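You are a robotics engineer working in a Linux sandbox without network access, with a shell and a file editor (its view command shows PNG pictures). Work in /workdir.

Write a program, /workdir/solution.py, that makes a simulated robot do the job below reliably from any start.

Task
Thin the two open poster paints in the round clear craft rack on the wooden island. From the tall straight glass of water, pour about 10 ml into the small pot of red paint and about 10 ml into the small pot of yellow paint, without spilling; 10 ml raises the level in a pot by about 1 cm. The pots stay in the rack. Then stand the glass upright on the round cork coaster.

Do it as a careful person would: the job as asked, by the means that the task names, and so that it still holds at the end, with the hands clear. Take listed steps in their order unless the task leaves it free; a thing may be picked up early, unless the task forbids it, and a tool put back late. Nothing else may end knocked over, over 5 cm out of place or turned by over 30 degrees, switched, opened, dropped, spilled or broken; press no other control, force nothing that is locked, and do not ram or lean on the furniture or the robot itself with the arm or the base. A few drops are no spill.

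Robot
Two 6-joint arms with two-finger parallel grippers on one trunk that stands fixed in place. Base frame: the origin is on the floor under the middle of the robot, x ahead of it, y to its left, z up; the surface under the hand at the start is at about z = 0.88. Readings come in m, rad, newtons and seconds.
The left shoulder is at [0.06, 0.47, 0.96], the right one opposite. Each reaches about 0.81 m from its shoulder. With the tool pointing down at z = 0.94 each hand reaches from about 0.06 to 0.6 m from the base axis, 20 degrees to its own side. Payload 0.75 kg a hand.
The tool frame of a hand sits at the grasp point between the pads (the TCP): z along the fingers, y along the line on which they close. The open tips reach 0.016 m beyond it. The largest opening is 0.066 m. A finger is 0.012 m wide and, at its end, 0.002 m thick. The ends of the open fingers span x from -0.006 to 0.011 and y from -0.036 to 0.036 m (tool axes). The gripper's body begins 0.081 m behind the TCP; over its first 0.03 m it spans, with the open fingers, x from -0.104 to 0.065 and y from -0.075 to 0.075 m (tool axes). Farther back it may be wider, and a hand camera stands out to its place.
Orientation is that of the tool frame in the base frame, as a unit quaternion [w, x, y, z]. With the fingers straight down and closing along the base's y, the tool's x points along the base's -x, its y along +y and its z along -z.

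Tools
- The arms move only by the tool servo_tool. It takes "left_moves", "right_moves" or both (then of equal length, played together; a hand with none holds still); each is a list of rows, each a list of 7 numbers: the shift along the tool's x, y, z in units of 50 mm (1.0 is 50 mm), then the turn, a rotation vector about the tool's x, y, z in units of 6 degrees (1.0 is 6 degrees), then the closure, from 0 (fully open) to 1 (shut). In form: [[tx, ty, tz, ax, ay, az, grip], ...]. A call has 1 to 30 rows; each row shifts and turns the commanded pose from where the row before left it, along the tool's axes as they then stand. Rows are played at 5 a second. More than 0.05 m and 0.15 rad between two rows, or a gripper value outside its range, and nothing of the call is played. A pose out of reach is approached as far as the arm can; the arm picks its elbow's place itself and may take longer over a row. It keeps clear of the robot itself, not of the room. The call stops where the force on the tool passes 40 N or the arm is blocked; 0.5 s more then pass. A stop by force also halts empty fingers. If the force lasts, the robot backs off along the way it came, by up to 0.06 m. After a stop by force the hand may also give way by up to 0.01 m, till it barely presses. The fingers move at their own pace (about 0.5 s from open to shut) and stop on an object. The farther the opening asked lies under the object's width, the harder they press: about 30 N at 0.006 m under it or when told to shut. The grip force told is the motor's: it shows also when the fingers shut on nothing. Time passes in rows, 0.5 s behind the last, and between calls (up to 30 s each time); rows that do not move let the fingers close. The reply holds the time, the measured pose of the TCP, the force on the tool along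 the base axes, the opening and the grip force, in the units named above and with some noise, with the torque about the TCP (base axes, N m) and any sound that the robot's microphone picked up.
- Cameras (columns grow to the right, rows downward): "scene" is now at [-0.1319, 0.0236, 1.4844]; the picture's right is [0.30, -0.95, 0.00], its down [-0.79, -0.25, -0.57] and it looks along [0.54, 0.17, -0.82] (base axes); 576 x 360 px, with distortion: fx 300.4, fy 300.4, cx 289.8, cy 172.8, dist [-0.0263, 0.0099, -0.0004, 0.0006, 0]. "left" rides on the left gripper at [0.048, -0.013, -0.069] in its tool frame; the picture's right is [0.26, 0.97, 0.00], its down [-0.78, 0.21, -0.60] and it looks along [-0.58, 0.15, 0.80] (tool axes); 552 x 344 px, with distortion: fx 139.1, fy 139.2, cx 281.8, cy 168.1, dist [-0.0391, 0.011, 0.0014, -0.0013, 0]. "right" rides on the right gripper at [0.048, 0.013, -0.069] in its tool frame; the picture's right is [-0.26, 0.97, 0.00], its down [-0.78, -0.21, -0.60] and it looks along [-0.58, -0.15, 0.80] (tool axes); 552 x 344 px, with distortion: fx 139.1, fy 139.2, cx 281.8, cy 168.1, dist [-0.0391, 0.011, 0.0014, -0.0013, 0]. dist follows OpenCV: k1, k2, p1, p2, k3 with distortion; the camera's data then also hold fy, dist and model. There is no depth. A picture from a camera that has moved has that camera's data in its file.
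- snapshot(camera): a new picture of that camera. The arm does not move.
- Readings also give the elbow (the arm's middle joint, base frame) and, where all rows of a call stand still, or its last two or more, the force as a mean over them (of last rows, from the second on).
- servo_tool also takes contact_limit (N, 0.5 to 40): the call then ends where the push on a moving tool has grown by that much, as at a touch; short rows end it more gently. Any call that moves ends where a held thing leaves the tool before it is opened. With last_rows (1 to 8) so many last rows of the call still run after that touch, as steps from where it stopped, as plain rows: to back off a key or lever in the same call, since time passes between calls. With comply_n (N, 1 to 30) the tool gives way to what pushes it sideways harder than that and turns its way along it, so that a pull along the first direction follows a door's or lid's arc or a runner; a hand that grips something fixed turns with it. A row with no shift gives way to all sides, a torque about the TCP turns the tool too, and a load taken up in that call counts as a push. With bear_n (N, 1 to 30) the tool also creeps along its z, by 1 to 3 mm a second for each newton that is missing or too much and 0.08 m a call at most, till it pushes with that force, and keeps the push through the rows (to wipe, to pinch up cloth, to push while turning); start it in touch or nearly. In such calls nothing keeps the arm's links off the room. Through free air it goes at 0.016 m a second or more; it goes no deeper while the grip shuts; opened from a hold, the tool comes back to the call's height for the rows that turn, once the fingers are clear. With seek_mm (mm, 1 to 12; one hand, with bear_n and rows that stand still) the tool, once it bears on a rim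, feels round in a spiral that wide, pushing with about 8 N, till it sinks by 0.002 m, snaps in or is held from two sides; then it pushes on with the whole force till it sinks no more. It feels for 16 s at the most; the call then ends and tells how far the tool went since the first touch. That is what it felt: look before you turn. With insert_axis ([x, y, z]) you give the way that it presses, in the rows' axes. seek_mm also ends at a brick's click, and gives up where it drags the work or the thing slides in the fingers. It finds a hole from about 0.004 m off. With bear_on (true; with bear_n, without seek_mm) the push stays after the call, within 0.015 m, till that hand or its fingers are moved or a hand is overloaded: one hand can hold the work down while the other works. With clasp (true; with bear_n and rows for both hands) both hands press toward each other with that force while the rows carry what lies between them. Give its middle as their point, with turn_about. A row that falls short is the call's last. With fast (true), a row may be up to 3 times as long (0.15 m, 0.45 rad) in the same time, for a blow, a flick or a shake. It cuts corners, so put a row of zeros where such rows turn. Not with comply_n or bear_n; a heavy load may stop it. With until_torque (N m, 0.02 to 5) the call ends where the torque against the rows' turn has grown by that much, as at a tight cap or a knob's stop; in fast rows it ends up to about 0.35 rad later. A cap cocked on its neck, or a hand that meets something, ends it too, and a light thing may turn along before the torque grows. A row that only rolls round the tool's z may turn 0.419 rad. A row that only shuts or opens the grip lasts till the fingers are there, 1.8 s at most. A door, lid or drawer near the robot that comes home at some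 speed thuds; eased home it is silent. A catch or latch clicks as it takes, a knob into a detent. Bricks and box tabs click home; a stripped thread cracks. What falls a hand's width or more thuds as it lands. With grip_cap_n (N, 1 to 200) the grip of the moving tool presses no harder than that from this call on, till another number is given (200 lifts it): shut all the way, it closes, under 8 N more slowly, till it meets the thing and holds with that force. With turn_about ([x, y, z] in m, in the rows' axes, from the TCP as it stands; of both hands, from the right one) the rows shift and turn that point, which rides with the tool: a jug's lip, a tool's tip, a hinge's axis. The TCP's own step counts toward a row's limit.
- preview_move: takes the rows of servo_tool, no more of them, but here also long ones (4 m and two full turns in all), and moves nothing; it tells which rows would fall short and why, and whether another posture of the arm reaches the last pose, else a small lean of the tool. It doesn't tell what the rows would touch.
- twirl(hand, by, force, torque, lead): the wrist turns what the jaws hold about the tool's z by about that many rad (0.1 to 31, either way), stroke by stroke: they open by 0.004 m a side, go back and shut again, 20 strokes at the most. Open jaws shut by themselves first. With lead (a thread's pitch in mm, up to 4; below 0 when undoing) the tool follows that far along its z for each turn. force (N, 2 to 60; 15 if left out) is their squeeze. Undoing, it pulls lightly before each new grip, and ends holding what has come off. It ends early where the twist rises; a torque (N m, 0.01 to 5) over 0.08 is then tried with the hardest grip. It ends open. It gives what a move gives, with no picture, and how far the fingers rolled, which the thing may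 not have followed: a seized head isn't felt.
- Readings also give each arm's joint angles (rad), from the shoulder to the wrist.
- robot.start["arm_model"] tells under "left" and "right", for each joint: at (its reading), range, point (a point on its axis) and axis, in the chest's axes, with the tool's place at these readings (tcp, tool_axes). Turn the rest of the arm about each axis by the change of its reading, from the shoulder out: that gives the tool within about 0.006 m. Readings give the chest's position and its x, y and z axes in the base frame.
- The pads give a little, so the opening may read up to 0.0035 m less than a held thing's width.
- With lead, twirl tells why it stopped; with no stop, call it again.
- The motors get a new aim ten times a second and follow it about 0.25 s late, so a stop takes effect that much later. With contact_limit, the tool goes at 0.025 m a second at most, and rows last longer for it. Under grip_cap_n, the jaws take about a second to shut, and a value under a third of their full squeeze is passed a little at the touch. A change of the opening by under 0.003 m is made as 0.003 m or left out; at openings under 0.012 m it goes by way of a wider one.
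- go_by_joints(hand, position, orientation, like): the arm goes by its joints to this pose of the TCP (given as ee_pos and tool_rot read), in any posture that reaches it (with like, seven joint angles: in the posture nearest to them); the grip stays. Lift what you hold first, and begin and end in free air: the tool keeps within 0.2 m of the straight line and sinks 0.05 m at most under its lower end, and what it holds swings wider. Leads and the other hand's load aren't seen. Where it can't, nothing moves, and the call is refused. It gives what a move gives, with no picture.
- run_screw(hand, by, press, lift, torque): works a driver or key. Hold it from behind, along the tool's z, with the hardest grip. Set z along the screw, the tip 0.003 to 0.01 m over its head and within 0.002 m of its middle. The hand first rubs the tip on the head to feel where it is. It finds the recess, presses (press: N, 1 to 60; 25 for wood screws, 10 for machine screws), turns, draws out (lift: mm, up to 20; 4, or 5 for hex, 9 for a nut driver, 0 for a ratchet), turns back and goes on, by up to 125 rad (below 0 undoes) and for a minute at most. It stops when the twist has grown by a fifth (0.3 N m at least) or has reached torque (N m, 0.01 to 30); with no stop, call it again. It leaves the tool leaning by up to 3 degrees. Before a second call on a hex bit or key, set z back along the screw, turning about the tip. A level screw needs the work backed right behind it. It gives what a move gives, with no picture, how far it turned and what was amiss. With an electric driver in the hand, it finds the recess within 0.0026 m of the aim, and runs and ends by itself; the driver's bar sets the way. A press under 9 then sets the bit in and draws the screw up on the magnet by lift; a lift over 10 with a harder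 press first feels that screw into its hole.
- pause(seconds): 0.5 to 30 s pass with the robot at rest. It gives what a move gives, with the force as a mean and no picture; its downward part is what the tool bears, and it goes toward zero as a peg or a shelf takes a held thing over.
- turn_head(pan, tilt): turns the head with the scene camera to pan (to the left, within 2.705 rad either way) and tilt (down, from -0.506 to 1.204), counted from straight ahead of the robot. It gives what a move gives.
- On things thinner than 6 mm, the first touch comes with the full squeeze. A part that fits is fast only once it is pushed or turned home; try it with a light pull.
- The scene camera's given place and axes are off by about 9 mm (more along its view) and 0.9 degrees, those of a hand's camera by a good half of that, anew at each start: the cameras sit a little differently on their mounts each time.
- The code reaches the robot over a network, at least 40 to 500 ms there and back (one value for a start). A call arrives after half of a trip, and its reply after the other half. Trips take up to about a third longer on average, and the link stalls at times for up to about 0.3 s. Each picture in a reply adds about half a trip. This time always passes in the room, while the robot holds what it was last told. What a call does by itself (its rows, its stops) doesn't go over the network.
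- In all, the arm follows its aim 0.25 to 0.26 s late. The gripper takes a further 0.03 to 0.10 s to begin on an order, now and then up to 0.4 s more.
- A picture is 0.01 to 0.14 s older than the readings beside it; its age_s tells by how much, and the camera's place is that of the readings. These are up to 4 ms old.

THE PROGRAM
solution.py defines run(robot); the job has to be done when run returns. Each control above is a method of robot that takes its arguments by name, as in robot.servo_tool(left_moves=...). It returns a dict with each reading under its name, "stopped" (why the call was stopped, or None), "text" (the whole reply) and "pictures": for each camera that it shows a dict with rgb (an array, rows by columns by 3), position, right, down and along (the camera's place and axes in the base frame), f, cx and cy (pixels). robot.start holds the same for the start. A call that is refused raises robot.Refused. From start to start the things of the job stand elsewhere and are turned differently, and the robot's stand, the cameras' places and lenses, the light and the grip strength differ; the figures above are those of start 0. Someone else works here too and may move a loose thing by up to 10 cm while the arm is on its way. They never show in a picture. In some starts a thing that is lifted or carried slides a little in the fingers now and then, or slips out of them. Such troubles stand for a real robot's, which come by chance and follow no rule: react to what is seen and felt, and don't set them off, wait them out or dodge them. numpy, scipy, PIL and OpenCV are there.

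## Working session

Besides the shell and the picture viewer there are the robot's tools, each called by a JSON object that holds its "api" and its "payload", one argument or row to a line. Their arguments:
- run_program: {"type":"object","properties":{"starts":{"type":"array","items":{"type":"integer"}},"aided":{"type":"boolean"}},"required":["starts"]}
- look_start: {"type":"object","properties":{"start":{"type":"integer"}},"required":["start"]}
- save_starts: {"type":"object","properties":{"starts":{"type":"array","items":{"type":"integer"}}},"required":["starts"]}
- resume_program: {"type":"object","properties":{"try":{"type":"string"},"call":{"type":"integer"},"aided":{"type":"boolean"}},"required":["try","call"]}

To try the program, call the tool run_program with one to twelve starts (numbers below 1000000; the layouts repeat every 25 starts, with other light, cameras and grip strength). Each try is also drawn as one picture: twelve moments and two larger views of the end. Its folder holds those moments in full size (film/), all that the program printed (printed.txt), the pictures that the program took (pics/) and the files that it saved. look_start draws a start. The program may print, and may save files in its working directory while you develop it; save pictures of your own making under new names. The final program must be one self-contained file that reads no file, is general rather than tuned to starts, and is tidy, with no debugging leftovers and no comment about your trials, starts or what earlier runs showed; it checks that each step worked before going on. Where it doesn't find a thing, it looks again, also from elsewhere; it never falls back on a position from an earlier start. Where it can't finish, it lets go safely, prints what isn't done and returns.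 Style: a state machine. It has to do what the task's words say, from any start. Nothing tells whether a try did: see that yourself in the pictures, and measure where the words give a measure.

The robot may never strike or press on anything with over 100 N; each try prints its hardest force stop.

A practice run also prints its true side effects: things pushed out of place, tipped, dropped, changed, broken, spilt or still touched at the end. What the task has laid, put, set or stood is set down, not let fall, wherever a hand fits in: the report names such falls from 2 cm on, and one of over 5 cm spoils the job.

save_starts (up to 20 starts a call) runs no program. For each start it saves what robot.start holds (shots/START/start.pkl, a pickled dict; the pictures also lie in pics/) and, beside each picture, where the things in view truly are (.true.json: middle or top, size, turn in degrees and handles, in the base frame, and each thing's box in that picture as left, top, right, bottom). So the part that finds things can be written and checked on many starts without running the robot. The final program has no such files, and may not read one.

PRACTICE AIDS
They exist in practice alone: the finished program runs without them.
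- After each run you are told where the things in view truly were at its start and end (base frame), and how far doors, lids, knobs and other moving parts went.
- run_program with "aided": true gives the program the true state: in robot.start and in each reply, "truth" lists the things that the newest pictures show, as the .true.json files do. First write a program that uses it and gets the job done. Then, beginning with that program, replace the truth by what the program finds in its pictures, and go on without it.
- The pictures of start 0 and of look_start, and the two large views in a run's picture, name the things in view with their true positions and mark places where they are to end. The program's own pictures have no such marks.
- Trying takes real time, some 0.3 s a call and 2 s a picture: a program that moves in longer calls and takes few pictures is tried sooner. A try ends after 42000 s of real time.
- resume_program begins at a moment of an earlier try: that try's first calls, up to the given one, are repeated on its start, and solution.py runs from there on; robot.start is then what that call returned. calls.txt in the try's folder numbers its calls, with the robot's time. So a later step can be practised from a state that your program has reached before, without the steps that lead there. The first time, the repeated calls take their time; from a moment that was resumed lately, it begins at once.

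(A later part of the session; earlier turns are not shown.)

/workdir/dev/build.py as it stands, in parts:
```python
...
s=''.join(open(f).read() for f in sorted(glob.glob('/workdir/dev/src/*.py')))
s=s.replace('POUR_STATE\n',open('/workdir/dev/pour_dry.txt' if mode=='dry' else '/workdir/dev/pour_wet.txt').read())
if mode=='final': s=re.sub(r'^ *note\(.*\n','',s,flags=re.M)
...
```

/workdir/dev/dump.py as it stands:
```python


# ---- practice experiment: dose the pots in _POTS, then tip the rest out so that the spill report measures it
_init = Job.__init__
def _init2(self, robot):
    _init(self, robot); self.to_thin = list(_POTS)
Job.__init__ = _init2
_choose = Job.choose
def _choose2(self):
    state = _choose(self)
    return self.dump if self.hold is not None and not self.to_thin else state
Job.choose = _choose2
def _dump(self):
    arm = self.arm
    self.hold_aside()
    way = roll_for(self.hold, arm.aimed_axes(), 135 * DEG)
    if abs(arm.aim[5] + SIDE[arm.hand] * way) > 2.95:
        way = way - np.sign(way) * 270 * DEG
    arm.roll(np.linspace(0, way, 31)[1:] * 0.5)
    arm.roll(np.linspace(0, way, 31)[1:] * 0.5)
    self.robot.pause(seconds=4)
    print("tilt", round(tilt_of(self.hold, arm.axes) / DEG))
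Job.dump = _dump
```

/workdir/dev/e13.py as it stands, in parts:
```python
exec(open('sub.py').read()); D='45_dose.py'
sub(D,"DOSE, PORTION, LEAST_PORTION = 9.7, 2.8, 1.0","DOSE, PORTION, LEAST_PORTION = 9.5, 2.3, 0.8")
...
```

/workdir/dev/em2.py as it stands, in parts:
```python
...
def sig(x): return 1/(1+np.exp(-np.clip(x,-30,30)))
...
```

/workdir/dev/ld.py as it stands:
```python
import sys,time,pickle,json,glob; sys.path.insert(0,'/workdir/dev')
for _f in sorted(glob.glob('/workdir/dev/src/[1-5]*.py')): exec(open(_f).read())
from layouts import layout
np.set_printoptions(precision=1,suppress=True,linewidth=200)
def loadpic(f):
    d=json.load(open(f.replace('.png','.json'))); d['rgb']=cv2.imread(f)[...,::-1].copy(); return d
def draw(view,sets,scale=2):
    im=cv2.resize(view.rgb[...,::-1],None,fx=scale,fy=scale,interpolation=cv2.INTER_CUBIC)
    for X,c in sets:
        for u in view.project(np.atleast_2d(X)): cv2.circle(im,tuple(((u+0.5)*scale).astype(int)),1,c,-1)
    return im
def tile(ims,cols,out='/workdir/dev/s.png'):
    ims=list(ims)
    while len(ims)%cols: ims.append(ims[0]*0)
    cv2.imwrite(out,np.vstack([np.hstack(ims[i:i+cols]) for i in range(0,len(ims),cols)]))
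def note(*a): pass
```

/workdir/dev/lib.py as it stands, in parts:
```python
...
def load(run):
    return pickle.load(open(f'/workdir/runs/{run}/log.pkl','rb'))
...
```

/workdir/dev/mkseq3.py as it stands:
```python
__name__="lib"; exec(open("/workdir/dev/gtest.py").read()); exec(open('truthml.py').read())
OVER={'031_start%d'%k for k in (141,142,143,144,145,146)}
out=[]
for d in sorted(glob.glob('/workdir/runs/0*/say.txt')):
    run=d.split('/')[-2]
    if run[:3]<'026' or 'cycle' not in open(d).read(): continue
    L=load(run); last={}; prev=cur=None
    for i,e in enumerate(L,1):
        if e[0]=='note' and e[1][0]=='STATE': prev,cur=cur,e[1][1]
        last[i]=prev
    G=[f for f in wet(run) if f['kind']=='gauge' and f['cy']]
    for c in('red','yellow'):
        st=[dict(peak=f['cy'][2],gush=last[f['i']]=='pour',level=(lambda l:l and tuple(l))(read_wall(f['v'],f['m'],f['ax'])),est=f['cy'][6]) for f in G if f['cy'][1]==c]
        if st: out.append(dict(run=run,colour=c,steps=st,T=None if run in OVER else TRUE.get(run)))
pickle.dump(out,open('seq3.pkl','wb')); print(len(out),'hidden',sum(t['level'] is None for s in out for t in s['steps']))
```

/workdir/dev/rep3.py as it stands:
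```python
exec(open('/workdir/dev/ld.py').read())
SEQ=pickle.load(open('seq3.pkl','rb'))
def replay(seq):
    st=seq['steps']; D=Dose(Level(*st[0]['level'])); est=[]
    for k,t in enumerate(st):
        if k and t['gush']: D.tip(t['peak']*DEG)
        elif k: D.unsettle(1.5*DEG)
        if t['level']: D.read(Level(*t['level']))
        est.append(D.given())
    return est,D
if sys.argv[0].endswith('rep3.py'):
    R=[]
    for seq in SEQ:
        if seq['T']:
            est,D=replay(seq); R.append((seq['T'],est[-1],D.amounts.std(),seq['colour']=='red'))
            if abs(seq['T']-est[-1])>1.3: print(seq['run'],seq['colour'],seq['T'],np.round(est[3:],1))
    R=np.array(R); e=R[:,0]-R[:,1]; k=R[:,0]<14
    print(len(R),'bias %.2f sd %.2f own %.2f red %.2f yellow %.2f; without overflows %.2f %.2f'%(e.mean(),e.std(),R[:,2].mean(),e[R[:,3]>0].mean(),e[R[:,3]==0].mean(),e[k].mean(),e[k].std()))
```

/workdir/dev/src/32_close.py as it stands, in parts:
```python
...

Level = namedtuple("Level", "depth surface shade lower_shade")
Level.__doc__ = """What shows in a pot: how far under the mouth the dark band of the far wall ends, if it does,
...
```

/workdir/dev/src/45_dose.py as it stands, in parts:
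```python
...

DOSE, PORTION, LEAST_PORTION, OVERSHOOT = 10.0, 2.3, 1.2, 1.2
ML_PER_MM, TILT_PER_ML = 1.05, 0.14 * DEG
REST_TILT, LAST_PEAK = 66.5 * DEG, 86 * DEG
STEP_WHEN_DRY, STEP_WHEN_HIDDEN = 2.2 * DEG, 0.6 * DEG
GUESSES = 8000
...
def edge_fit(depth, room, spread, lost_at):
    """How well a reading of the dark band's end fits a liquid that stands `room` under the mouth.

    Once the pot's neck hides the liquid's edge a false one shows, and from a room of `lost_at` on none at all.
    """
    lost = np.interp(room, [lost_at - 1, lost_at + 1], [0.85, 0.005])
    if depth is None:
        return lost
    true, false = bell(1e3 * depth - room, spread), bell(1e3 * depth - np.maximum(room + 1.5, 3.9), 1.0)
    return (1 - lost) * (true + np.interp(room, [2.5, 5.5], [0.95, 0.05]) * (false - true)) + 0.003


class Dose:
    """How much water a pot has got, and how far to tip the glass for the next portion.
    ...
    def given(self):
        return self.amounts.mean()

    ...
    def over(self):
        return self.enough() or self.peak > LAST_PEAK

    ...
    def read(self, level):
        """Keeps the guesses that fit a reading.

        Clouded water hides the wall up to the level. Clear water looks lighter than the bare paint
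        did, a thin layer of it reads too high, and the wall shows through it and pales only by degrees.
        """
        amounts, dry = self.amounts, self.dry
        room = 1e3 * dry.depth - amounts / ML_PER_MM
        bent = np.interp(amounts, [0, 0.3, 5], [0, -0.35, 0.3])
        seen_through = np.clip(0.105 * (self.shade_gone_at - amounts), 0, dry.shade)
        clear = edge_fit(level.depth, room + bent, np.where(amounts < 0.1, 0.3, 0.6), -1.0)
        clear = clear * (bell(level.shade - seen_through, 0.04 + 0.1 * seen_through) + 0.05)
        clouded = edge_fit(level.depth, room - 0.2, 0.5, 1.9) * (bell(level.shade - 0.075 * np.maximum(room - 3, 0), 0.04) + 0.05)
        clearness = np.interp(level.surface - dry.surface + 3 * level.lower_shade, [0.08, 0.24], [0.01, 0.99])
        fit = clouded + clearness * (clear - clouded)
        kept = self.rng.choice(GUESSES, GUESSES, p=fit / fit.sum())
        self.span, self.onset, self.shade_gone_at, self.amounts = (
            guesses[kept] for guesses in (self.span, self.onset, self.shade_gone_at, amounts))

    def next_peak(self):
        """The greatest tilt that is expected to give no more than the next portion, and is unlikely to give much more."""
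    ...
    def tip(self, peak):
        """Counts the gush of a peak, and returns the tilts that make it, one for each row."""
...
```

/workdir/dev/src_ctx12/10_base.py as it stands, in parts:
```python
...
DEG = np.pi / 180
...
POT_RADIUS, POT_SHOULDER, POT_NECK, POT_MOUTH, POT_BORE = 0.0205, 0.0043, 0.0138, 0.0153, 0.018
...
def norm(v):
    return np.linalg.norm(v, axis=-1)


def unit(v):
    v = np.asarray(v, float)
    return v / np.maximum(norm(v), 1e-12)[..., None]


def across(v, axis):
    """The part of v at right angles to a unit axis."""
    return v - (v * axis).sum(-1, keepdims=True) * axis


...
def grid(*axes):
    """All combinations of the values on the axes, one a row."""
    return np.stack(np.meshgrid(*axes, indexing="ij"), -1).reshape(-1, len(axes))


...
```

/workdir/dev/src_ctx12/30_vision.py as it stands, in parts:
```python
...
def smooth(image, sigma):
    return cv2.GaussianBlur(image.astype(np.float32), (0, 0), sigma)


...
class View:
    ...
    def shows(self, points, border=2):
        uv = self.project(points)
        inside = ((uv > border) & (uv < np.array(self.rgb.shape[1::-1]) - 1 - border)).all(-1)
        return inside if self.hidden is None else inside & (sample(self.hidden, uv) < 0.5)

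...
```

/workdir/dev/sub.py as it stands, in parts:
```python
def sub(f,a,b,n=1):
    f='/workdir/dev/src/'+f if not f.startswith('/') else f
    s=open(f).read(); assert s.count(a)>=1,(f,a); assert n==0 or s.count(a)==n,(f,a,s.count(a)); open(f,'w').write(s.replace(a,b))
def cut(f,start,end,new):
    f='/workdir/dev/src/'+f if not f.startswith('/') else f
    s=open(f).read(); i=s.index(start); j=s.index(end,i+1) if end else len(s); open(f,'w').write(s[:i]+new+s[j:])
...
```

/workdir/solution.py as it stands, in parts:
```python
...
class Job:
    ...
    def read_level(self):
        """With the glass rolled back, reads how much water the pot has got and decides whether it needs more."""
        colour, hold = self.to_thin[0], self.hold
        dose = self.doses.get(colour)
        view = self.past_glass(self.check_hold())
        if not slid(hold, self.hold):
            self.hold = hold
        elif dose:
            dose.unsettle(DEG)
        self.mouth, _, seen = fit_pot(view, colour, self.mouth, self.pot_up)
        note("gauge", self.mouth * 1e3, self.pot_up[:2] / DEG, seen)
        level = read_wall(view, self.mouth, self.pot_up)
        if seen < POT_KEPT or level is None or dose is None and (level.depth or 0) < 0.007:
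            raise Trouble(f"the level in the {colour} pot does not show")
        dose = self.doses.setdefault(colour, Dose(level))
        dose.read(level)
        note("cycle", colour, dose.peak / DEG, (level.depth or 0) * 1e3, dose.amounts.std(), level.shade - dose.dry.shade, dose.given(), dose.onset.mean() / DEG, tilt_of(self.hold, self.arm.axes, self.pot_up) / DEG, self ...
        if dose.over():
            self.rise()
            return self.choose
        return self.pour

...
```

```bash
cd /workdir/dev; cat > rep4.py <<'E'
exec(open('rep3.py').read())
for seq in SEQ:
    if seq['run'][:3]+'/'+seq['run'][9:]+seq['colour'][0] in sys.argv[1:]:
        est,D=replay(seq); d0=Level(*seq['steps'][0]['level']); print(seq['run'],seq['colour'],seq['T'],'dry %.1f %.2f'%(d0.depth*1e3,d0.shade))
        for t,e in list(zip(seq['steps'],est))[2:]:
            l=Level(*t['level']); print('   %.1f d%.1f sh%.2f surf%.2f low%.2f -> %.1f'%(t['peak'],(l.depth or 0)*1e3,l.shade,l.surface-d0.surface,l.lower_shade,e))
E
python rep4.py 030/149r 031/149y 032/144y 030/146r
```

```text
030_start146 red 9 dry 10.0 0.62
   74.9 d10.2 sh0.62 surf-0.03 low0.42 -> 0.0
   77.1 d9.4 sh0.43 surf-0.06 low0.23 -> 0.3
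   78.8 d5.7 sh0.18 surf-0.07 low0.01 -> 4.4
   78.7 d4.9 sh0.05 surf-0.03 low0.01 -> 6.7
   78.1 d4.3 sh0.01 surf-0.16 low0.01 -> 7.6
030_start149 red 9 dry 10.1 0.48
   74.3 d9.1 sh0.49 surf0.13 low0.28 -> 1.3
   75.0 d9.4 sh0.64 surf0.15 low0.50 -> 1.4
   76.1 d8.2 sh0.60 surf0.15 low0.40 -> 2.3
   76.7 d6.3 sh0.60 surf0.21 low0.36 -> 4.2
   76.6 d7.2 sh0.49 surf0.32 low0.29 -> 5.0
   76.6 d7.2 sh0.45 surf0.34 low0.25 -> 5.0
   77.0 d7.4 sh0.36 surf0.34 low0.23 -> 4.5
031_start149 yellow 14 dry 10.3 0.50
   74.9 d9.1 sh0.46 surf-0.04 low0.31 -> 0.9
   76.1 d9.5 sh0.50 surf-0.07 low0.38 -> 1.4
   77.0 d8.5 sh0.46 surf0.00 low0.29 -> 2.2
   77.5 d6.8 sh0.40 surf-0.01 low0.18 -> 3.8
   77.9 d4.6 sh0.24 surf-0.00 low0.05 -> 5.3
   78.2 d4.9 sh0.08 surf0.09 low0.02 -> 6.6
   78.4 d0.0 sh0.01 surf0.02 low0.01 -> 9.2
032_start144 yellow 12 dry 10.9 0.79
   74.9 d10.5 sh0.78 surf-0.08 low0.72 -> 0.1
   77.0 d6.9 sh0.72 surf0.10 low0.44 -> 4.0
   76.9 d5.5 sh0.35 surf0.21 low0.07 -> 7.6
   76.9 d2.9 sh-0.00 surf0.21 low-0.04 -> 9.3
```

```bash
cd /workdir/dev; python - <<'E'
exec(open('sub.py').read())
cut(C,'Level = namedtuple',None,'''Level = namedtuple("Level", "depth shade surface unevenness")
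Level.__doc__ = """What shows in a pot: how far under the mouth the dark band of the far wall ends, if it does,
how much darker that wall is than the liquid's surface, and how light and how uneven the surface is."""


def read_wall(view, mouth, up):
    """The level in a pot, or None if its far wall is hidden."""
    image, sight = smooth(np.log(view.rgb.sum(2) + 40.0), 0.4), mouth - view.place
    ahead, angles = unit(across(sight, up)), np.linspace(-0.5, 0.5, 21)[:, None]
    under_neck = (POT_BORE - POT_MOUTH) * -(sight @ up) / (sight @ ahead + POT_MOUTH)
    depths = np.arange(under_neck - 0.0005, 0.016, 0.0001)
    wall = mouth + POT_BORE * (np.cos(angles) * ahead + np.sin(angles) * np.cross(up, ahead))
    wall = wall[:, None] - depths[:, None] * up
    wall = wall[view.shows(wall[:, len(depths) // 3])]
    spots = grid(np.arange(-0.012, 0.0055, 0.001), np.arange(-0.012, 0.0125, 0.001))
    spots = mouth + spots[norm(spots) < 0.0125] @ [ahead, np.cross(up, ahead)]
    if len(wall) < 7 or view.shows(spots).mean() < 0.3:
        return None
    light = np.percentile(view.read(image, wall), 30, axis=0)
    ends = depths[light - np.minimum.accumulate(light) > 0.12]
    dim, surface = np.percentile(view.read(smooth(image, 0.9), spots[view.shows(spots)]), [4, 50])
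    return Level(ends[0] if len(ends) else None, surface - light[depths > 0.003].mean(), surface, surface - dim)


''')
D='45_dose.py'
sub(D,"level.surface - dry.surface + 3 * level.lower_shade, [0.08, 0.24]","level.surface - dry.surface + 2 * level.unevenness, [0.12, 0.22]")
sub(D,"np.maximum(room + 1.5, 3.9), 1.0)","np.maximum(room + 1.5, 4.4), 1.4)")
sub(D,"0, dry.shade)","0, 0.33 + 0.5 * dry.shade)")
E
sed -i 's/l.lower_shade/l.unevenness/' rep4.py; python mkseq3.py; python rep3.py; python rep4.py 030/149r 031/149y; python - <<'E'
import pickle,numpy as np
S=pickle.load(open('/workdir/dev/seq3.pkl','rb'))
for s in sorted([s for s in S if s['T']],key=lambda s:s['T']):
    l=s['steps'][-1]['level']; d=s['steps'][0]['level']
    if l[2]-d[2]+2*l[3]>0.17: print(s['T'],s['colour'][0],round(l[1],2),'dry',round(d[1],2),end=' | ')
E
```

```text
104 hidden 0
030_start141 red 10 [ 0.1  2.7  4.3  4.9  5.7  5.3  9.6 11.7]
030_start143 red 9 [ 0.2  7.5 10.4]
030_start145 red 7 [1.1 6.3 8.4]
030_start146 red 9 [0.4 4.3 6.5 7.3]
031_start152 yellow 11 [0.1 2.2 3.9 5.8 6.9 8.1 9.5]
031_start181 yellow 14 [ 4.   8.4  9.2  9.3  9.5  9.4  9.1  9.2 10.8]
032_start144 yellow 12 [ 4.   7.7 10.5]
29 bias 0.16 sd 1.07 own 1.03 red -0.04 yellow 0.45; without overflows 0.02 0.92
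030_start149 red 9 dry 10.1 0.63
   74.3 d9.1 sh0.63 surf0.12 low0.40 -> 1.3
   75.0 d9.4 sh0.79 surf0.15 low0.46 -> 1.4
   76.1 d8.2 sh0.74 surf0.13 low0.38 -> 2.3
   76.7 d6.3 sh0.64 surf0.10 low0.30 -> 4.2
   76.6 d7.2 sh0.50 surf0.17 low0.21 -> 5.5
   76.6 d7.2 sh0.46 surf0.20 low0.16 -> 6.4
   77.0 d7.4 sh0.37 surf0.20 low0.11 -> 8.0
031_start149 yellow 14 dry 10.3 0.50
   74.9 d9.1 sh0.45 surf-0.05 low0.44 -> 0.9
   76.1 d9.5 sh0.50 surf-0.07 low0.46 -> 1.4
   77.0 d8.5 sh0.45 surf-0.00 low0.33 -> 2.2
   77.5 d6.8 sh0.38 surf-0.03 low0.22 -> 3.8
   77.9 d4.6 sh0.24 surf-0.00 low0.13 -> 7.8
   78.2 d4.9 sh0.09 surf0.10 low0.06 -> 10.7
   78.4 d0.0 sh0.02 surf0.04 low0.02 -> 12.9
6 y 0.73 dry 0.92 | 7 y 0.43 dry 0.77 | 9 r 0.37 dry 0.63 | 9 r 0.34 dry 0.62 | 10 r 0.04 dry 0.68 | 10 r 0.14 dry 0.67 | 11 r 0.04 dry 0.62 | 11 y 0.13 dry 0.89 | 11 r 0.14 dry 0.64 | 11 r 0.11 dry 0.65 | 12 y 0.06 dry 0.75 | 12 y -0.01 dry 0.87 | 12 r 0.02 dry 0.65 | 
```

```bash
cd /workdir/dev; cat > dsim4.py <<'E'
exec(open('/workdir/dev/ld.py').read())
import em2
p,g,_=pickle.load(open('em2.pkl','rb'))
GUESSES=2000
def world(seed):
    rng=np.random.default_rng(seed); n=rng.normal
    span=2.8*np.exp(n()*0.38); onset=78+n()*1.6-span; tpm=0.14*np.exp(n()*0.3); dry=rng.choice([10.2,11.4])+n()*0.4; bias=n()*0.75; dd=0.62+(dry-10.2)*0.15+n()*0.07; a=0.0; reg=True
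    def look():
        r=dry-a/1.05; u=10.8+0.5*(dry-10.8)-a/1.07+bias
        none=rng.random()<0.004+0.9*em2.sig(((-1.3 if reg else 2.1)-r)/0.45)
        d=max(r+(0.39*min(a/6,1)-0.34*min(a/.3,1)*np.exp(-a/2) if reg else -0.18),3.2)+n()*(0.2 if a<0.1 else 0.55)
        if rng.random()<(0.02+em2.sig((3.6-r)/0.7))*(1 if reg else 0.4): d=max(4.2,r+2)+n()*1.1
        sh=min(0.088*max(u+0.95,0),dd) if reg else 0.075*max(r-3.1,0)
        wrong=rng.random()<(0.15 if sh<0.1 else 0.02)
        return Level(None if none else d*1e-3,sh+n()*(0.015+0.06*sh),0.3 if reg!=wrong else 0,0)
    D=Dose(Level((dry+n()*0.2)*1e-3,dd,0,0)); k=0; wet=0
    while not D.over() and k<30:
        pk=D.next_peak(); D.tip(pk); k+=1; onset+=n()*(1.2 if rng.random()<0.04 else 0.2)
        q=2.6*(max(pk/DEG+n()*0.31-onset-tpm*a,0)/span)**1.83*np.exp(n()*0.18); a+=q; wet+=q>0.15
        if a>3 and q>0.3 and rng.random()<0.4: reg=rng.random()<0.5
        D.read(look())
    return a,k,wet,D.given()
def trial(cfg):
    globals().update(cfg); R=np.array([world(s) for s in range(1200)]); a=R[:,0]
    return '%s mean %.2f sd %.2f  <7 %.1f%% <8 %.1f%% >12 %.1f%% >13 %.1f%% >14 %.1f%% cycles %.1f wet %.1f'%({k:round(v/DEG,2) if 'STEP' in k else v for k,v in cfg.items()},a.mean(),a.std(),*(100*m.mean() for m in (a<7,a<8,a>12,a>13,a>14)),R[:,1].mean(),R[:,2].mean())
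from multiprocessing import Pool
base=dict(DOSE=10.0,PORTION=2.3,LEAST_PORTION=1.2,OVERSHOOT=1.2,STEP_WHEN_HIDDEN=0.6*DEG,STEP_WHEN_DRY=2.2*DEG)
C=[{**base,**c} for c in eval(sys.argv[1])]
for r in Pool(2).map(trial,C,1): print(r)
E
OMP_NUM_THREADS=1 timeout 570 python dsim4.py "[{},dict(LEAST_PORTION=1.5),dict(DOSE=9.7,LEAST_PORTION=1.0),dict(OVERSHOOT=0.6),dict(DOSE=9.7,LEAST_PORTION=1.0,OVERSHOOT=0.7),dict(STEP_WHEN_HIDDEN=0.35*DEG),dict(STEP_WHEN_DRY=1.6*DEG),dict(DOSE=9.5,LEAST_PORTION=0.8,OVERSHOOT=0.8)]"
```

```text
{'DOSE': 10.0, 'PORTION': 2.3, 'LEAST_PORTION': 1.2, 'OVERSHOOT': 1.2, 'STEP_WHEN_HIDDEN': 0.6, 'STEP_WHEN_DRY': 2.2} mean 9.66 sd 2.03  <7 1.6% <8 11.5% >12 6.0% >13 2.7% >14 1.2% cycles 7.1 wet 5.2
{'DOSE': 10.0, 'PORTION': 2.3, 'LEAST_PORTION': 1.5, 'OVERSHOOT': 1.2, 'STEP_WHEN_HIDDEN': 0.6, 'STEP_WHEN_DRY': 2.2} mean 9.44 sd 2.00  <7 1.9% <8 14.4% >12 4.8% >13 1.9% >14 1.1% cycles 6.9 wet 5.0
{'DOSE': 9.7, 'PORTION': 2.3, 'LEAST_PORTION': 1.0, 'OVERSHOOT': 1.2, 'STEP_WHEN_HIDDEN': 0.6, 'STEP_WHEN_DRY': 2.2} mean 9.51 sd 2.02  <7 1.6% <8 12.2% >12 4.9% >13 2.5% >14 1.4% cycles 7.1 wet 5.1
{'DOSE': 10.0, 'PORTION': 2.3, 'LEAST_PORTION': 1.2, 'OVERSHOOT': 0.6, 'STEP_WHEN_HIDDEN': 0.6, 'STEP_WHEN_DRY': 2.2} mean 9.56 sd 1.63  <7 1.7% <8 10.3% >12 4.2% >13 2.0% >14 0.8% cycles 7.5 wet 5.5
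{'DOSE': 9.7, 'PORTION': 2.3, 'LEAST_PORTION': 1.0, 'OVERSHOOT': 0.7, 'STEP_WHEN_HIDDEN': 0.6, 'STEP_WHEN_DRY': 2.2} mean 9.44 sd 1.69  <7 2.2% <8 11.9% >12 3.9% >13 1.4% >14 0.5% cycles 7.3 wet 5.4
{'DOSE': 10.0, 'PORTION': 2.3, 'LEAST_PORTION': 1.2, 'OVERSHOOT': 1.2, 'STEP_WHEN_HIDDEN': 0.35, 'STEP_WHEN_DRY': 2.2} mean 9.63 sd 2.00  <7 1.6% <8 10.2% >12 5.8% >13 2.4% >14 1.2% cycles 7.2 wet 5.2
{'DOSE': 10.0, 'PORTION': 2.3, 'LEAST_PORTION': 1.2, 'OVERSHOOT': 1.2, 'STEP_WHEN_HIDDEN': 0.6, 'STEP_WHEN_DRY': 1.6} mean 9.62 sd 1.56  <7 1.8% <8 10.3% >12 5.8% >13 2.8% >14 1.4% cycles 8.2 wet 5.4
{'DOSE': 9.5, 'PORTION': 2.3, 'LEAST_PORTION': 0.8, 'OVERSHOOT': 0.8, 'STEP_WHEN_HIDDEN': 0.6, 'STEP_WHEN_DRY': 2.2} mean 9.38 sd 1.72  <7 1.6% <8 11.8% >12 3.8% >13 1.9% >14 0.8% cycles 7.3 wet 5.3
```

```bash
cd /workdir/dev; OMP_NUM_THREADS=1 timeout 570 python dsim4.py "[dict(LEAST_PORTION=1.1,OVERSHOOT=0.6,STEP_WHEN_DRY=1.8*DEG,STEP_WHEN_HIDDEN=0.5*DEG),dict(LEAST_PORTION=1.0,OVERSHOOT=0.3,STEP_WHEN_DRY=1.8*DEG,STEP_WHEN_HIDDEN=0.5*DEG),dict(PORTION=2.0,LEAST_PORTION=1.0,OVERSHOOT=0.6,STEP_WHEN_DRY=1.8*DEG,STEP_WHEN_HIDDEN=0.5*DEG),dict(DOSE=9.8,LEAST_PORTION=0.8,OVERSHOOT=0.6,STEP_WHEN_DRY=1.8*DEG,STEP_WHEN_HIDDEN=0.5*DEG)]"
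```

```text
{'DOSE': 10.0, 'PORTION': 2.3, 'LEAST_PORTION': 1.1, 'OVERSHOOT': 0.6, 'STEP_WHEN_HIDDEN': 0.5, 'STEP_WHEN_DRY': 1.8} mean 9.59 sd 1.37  <7 1.6% <8 9.4% >12 4.1% >13 1.8% >14 0.8% cycles 8.2 wet 5.7
{'DOSE': 10.0, 'PORTION': 2.3, 'LEAST_PORTION': 1.0, 'OVERSHOOT': 0.3, 'STEP_WHEN_HIDDEN': 0.5, 'STEP_WHEN_DRY': 1.8} mean 9.55 sd 1.52  <7 1.2% <8 8.7% >12 3.0% >13 1.5% >14 0.8% cycles 8.8 wet 6.3
{'DOSE': 10.0, 'PORTION': 2.0, 'LEAST_PORTION': 1.0, 'OVERSHOOT': 0.6, 'STEP_WHEN_HIDDEN': 0.5, 'STEP_WHEN_DRY': 1.8} mean 9.67 sd 1.51  <7 0.9% <8 7.6% >12 4.0% >13 1.8% >14 0.8% cycles 8.6 wet 6.1
{'DOSE': 9.8, 'PORTION': 2.3, 'LEAST_PORTION': 0.8, 'OVERSHOOT': 0.6, 'STEP_WHEN_HIDDEN': 0.5, 'STEP_WHEN_DRY': 1.8} mean 9.53 sd 1.29  <7 1.6% <8 8.6% >12 3.8% >13 1.2% >14 0.8% cycles 8.2 wet 5.8
```

```bash
cd /workdir/dev; python - <<'E'
exec(open('sub.py').read())
D='45_dose.py'
sub(D,"10.0, 2.3, 1.2, 1.2","10.0, 2.3, 1.0, 0.6"); sub(D,"2.2 * DEG, 0.6 * DEG","1.8 * DEG, 0.5 * DEG")
sub('/workdir/dev/pour_wet.txt',"level.shade - dose.dry.shade","level.shade")
E
python mkexp.py "141:y,142:y,146:y,147:y,149:y,152:y,143:r,144:r,145:r,155:r,156:r,181:r" && python build.py wet dump.py pe.py
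```

```text
1828 lines
```

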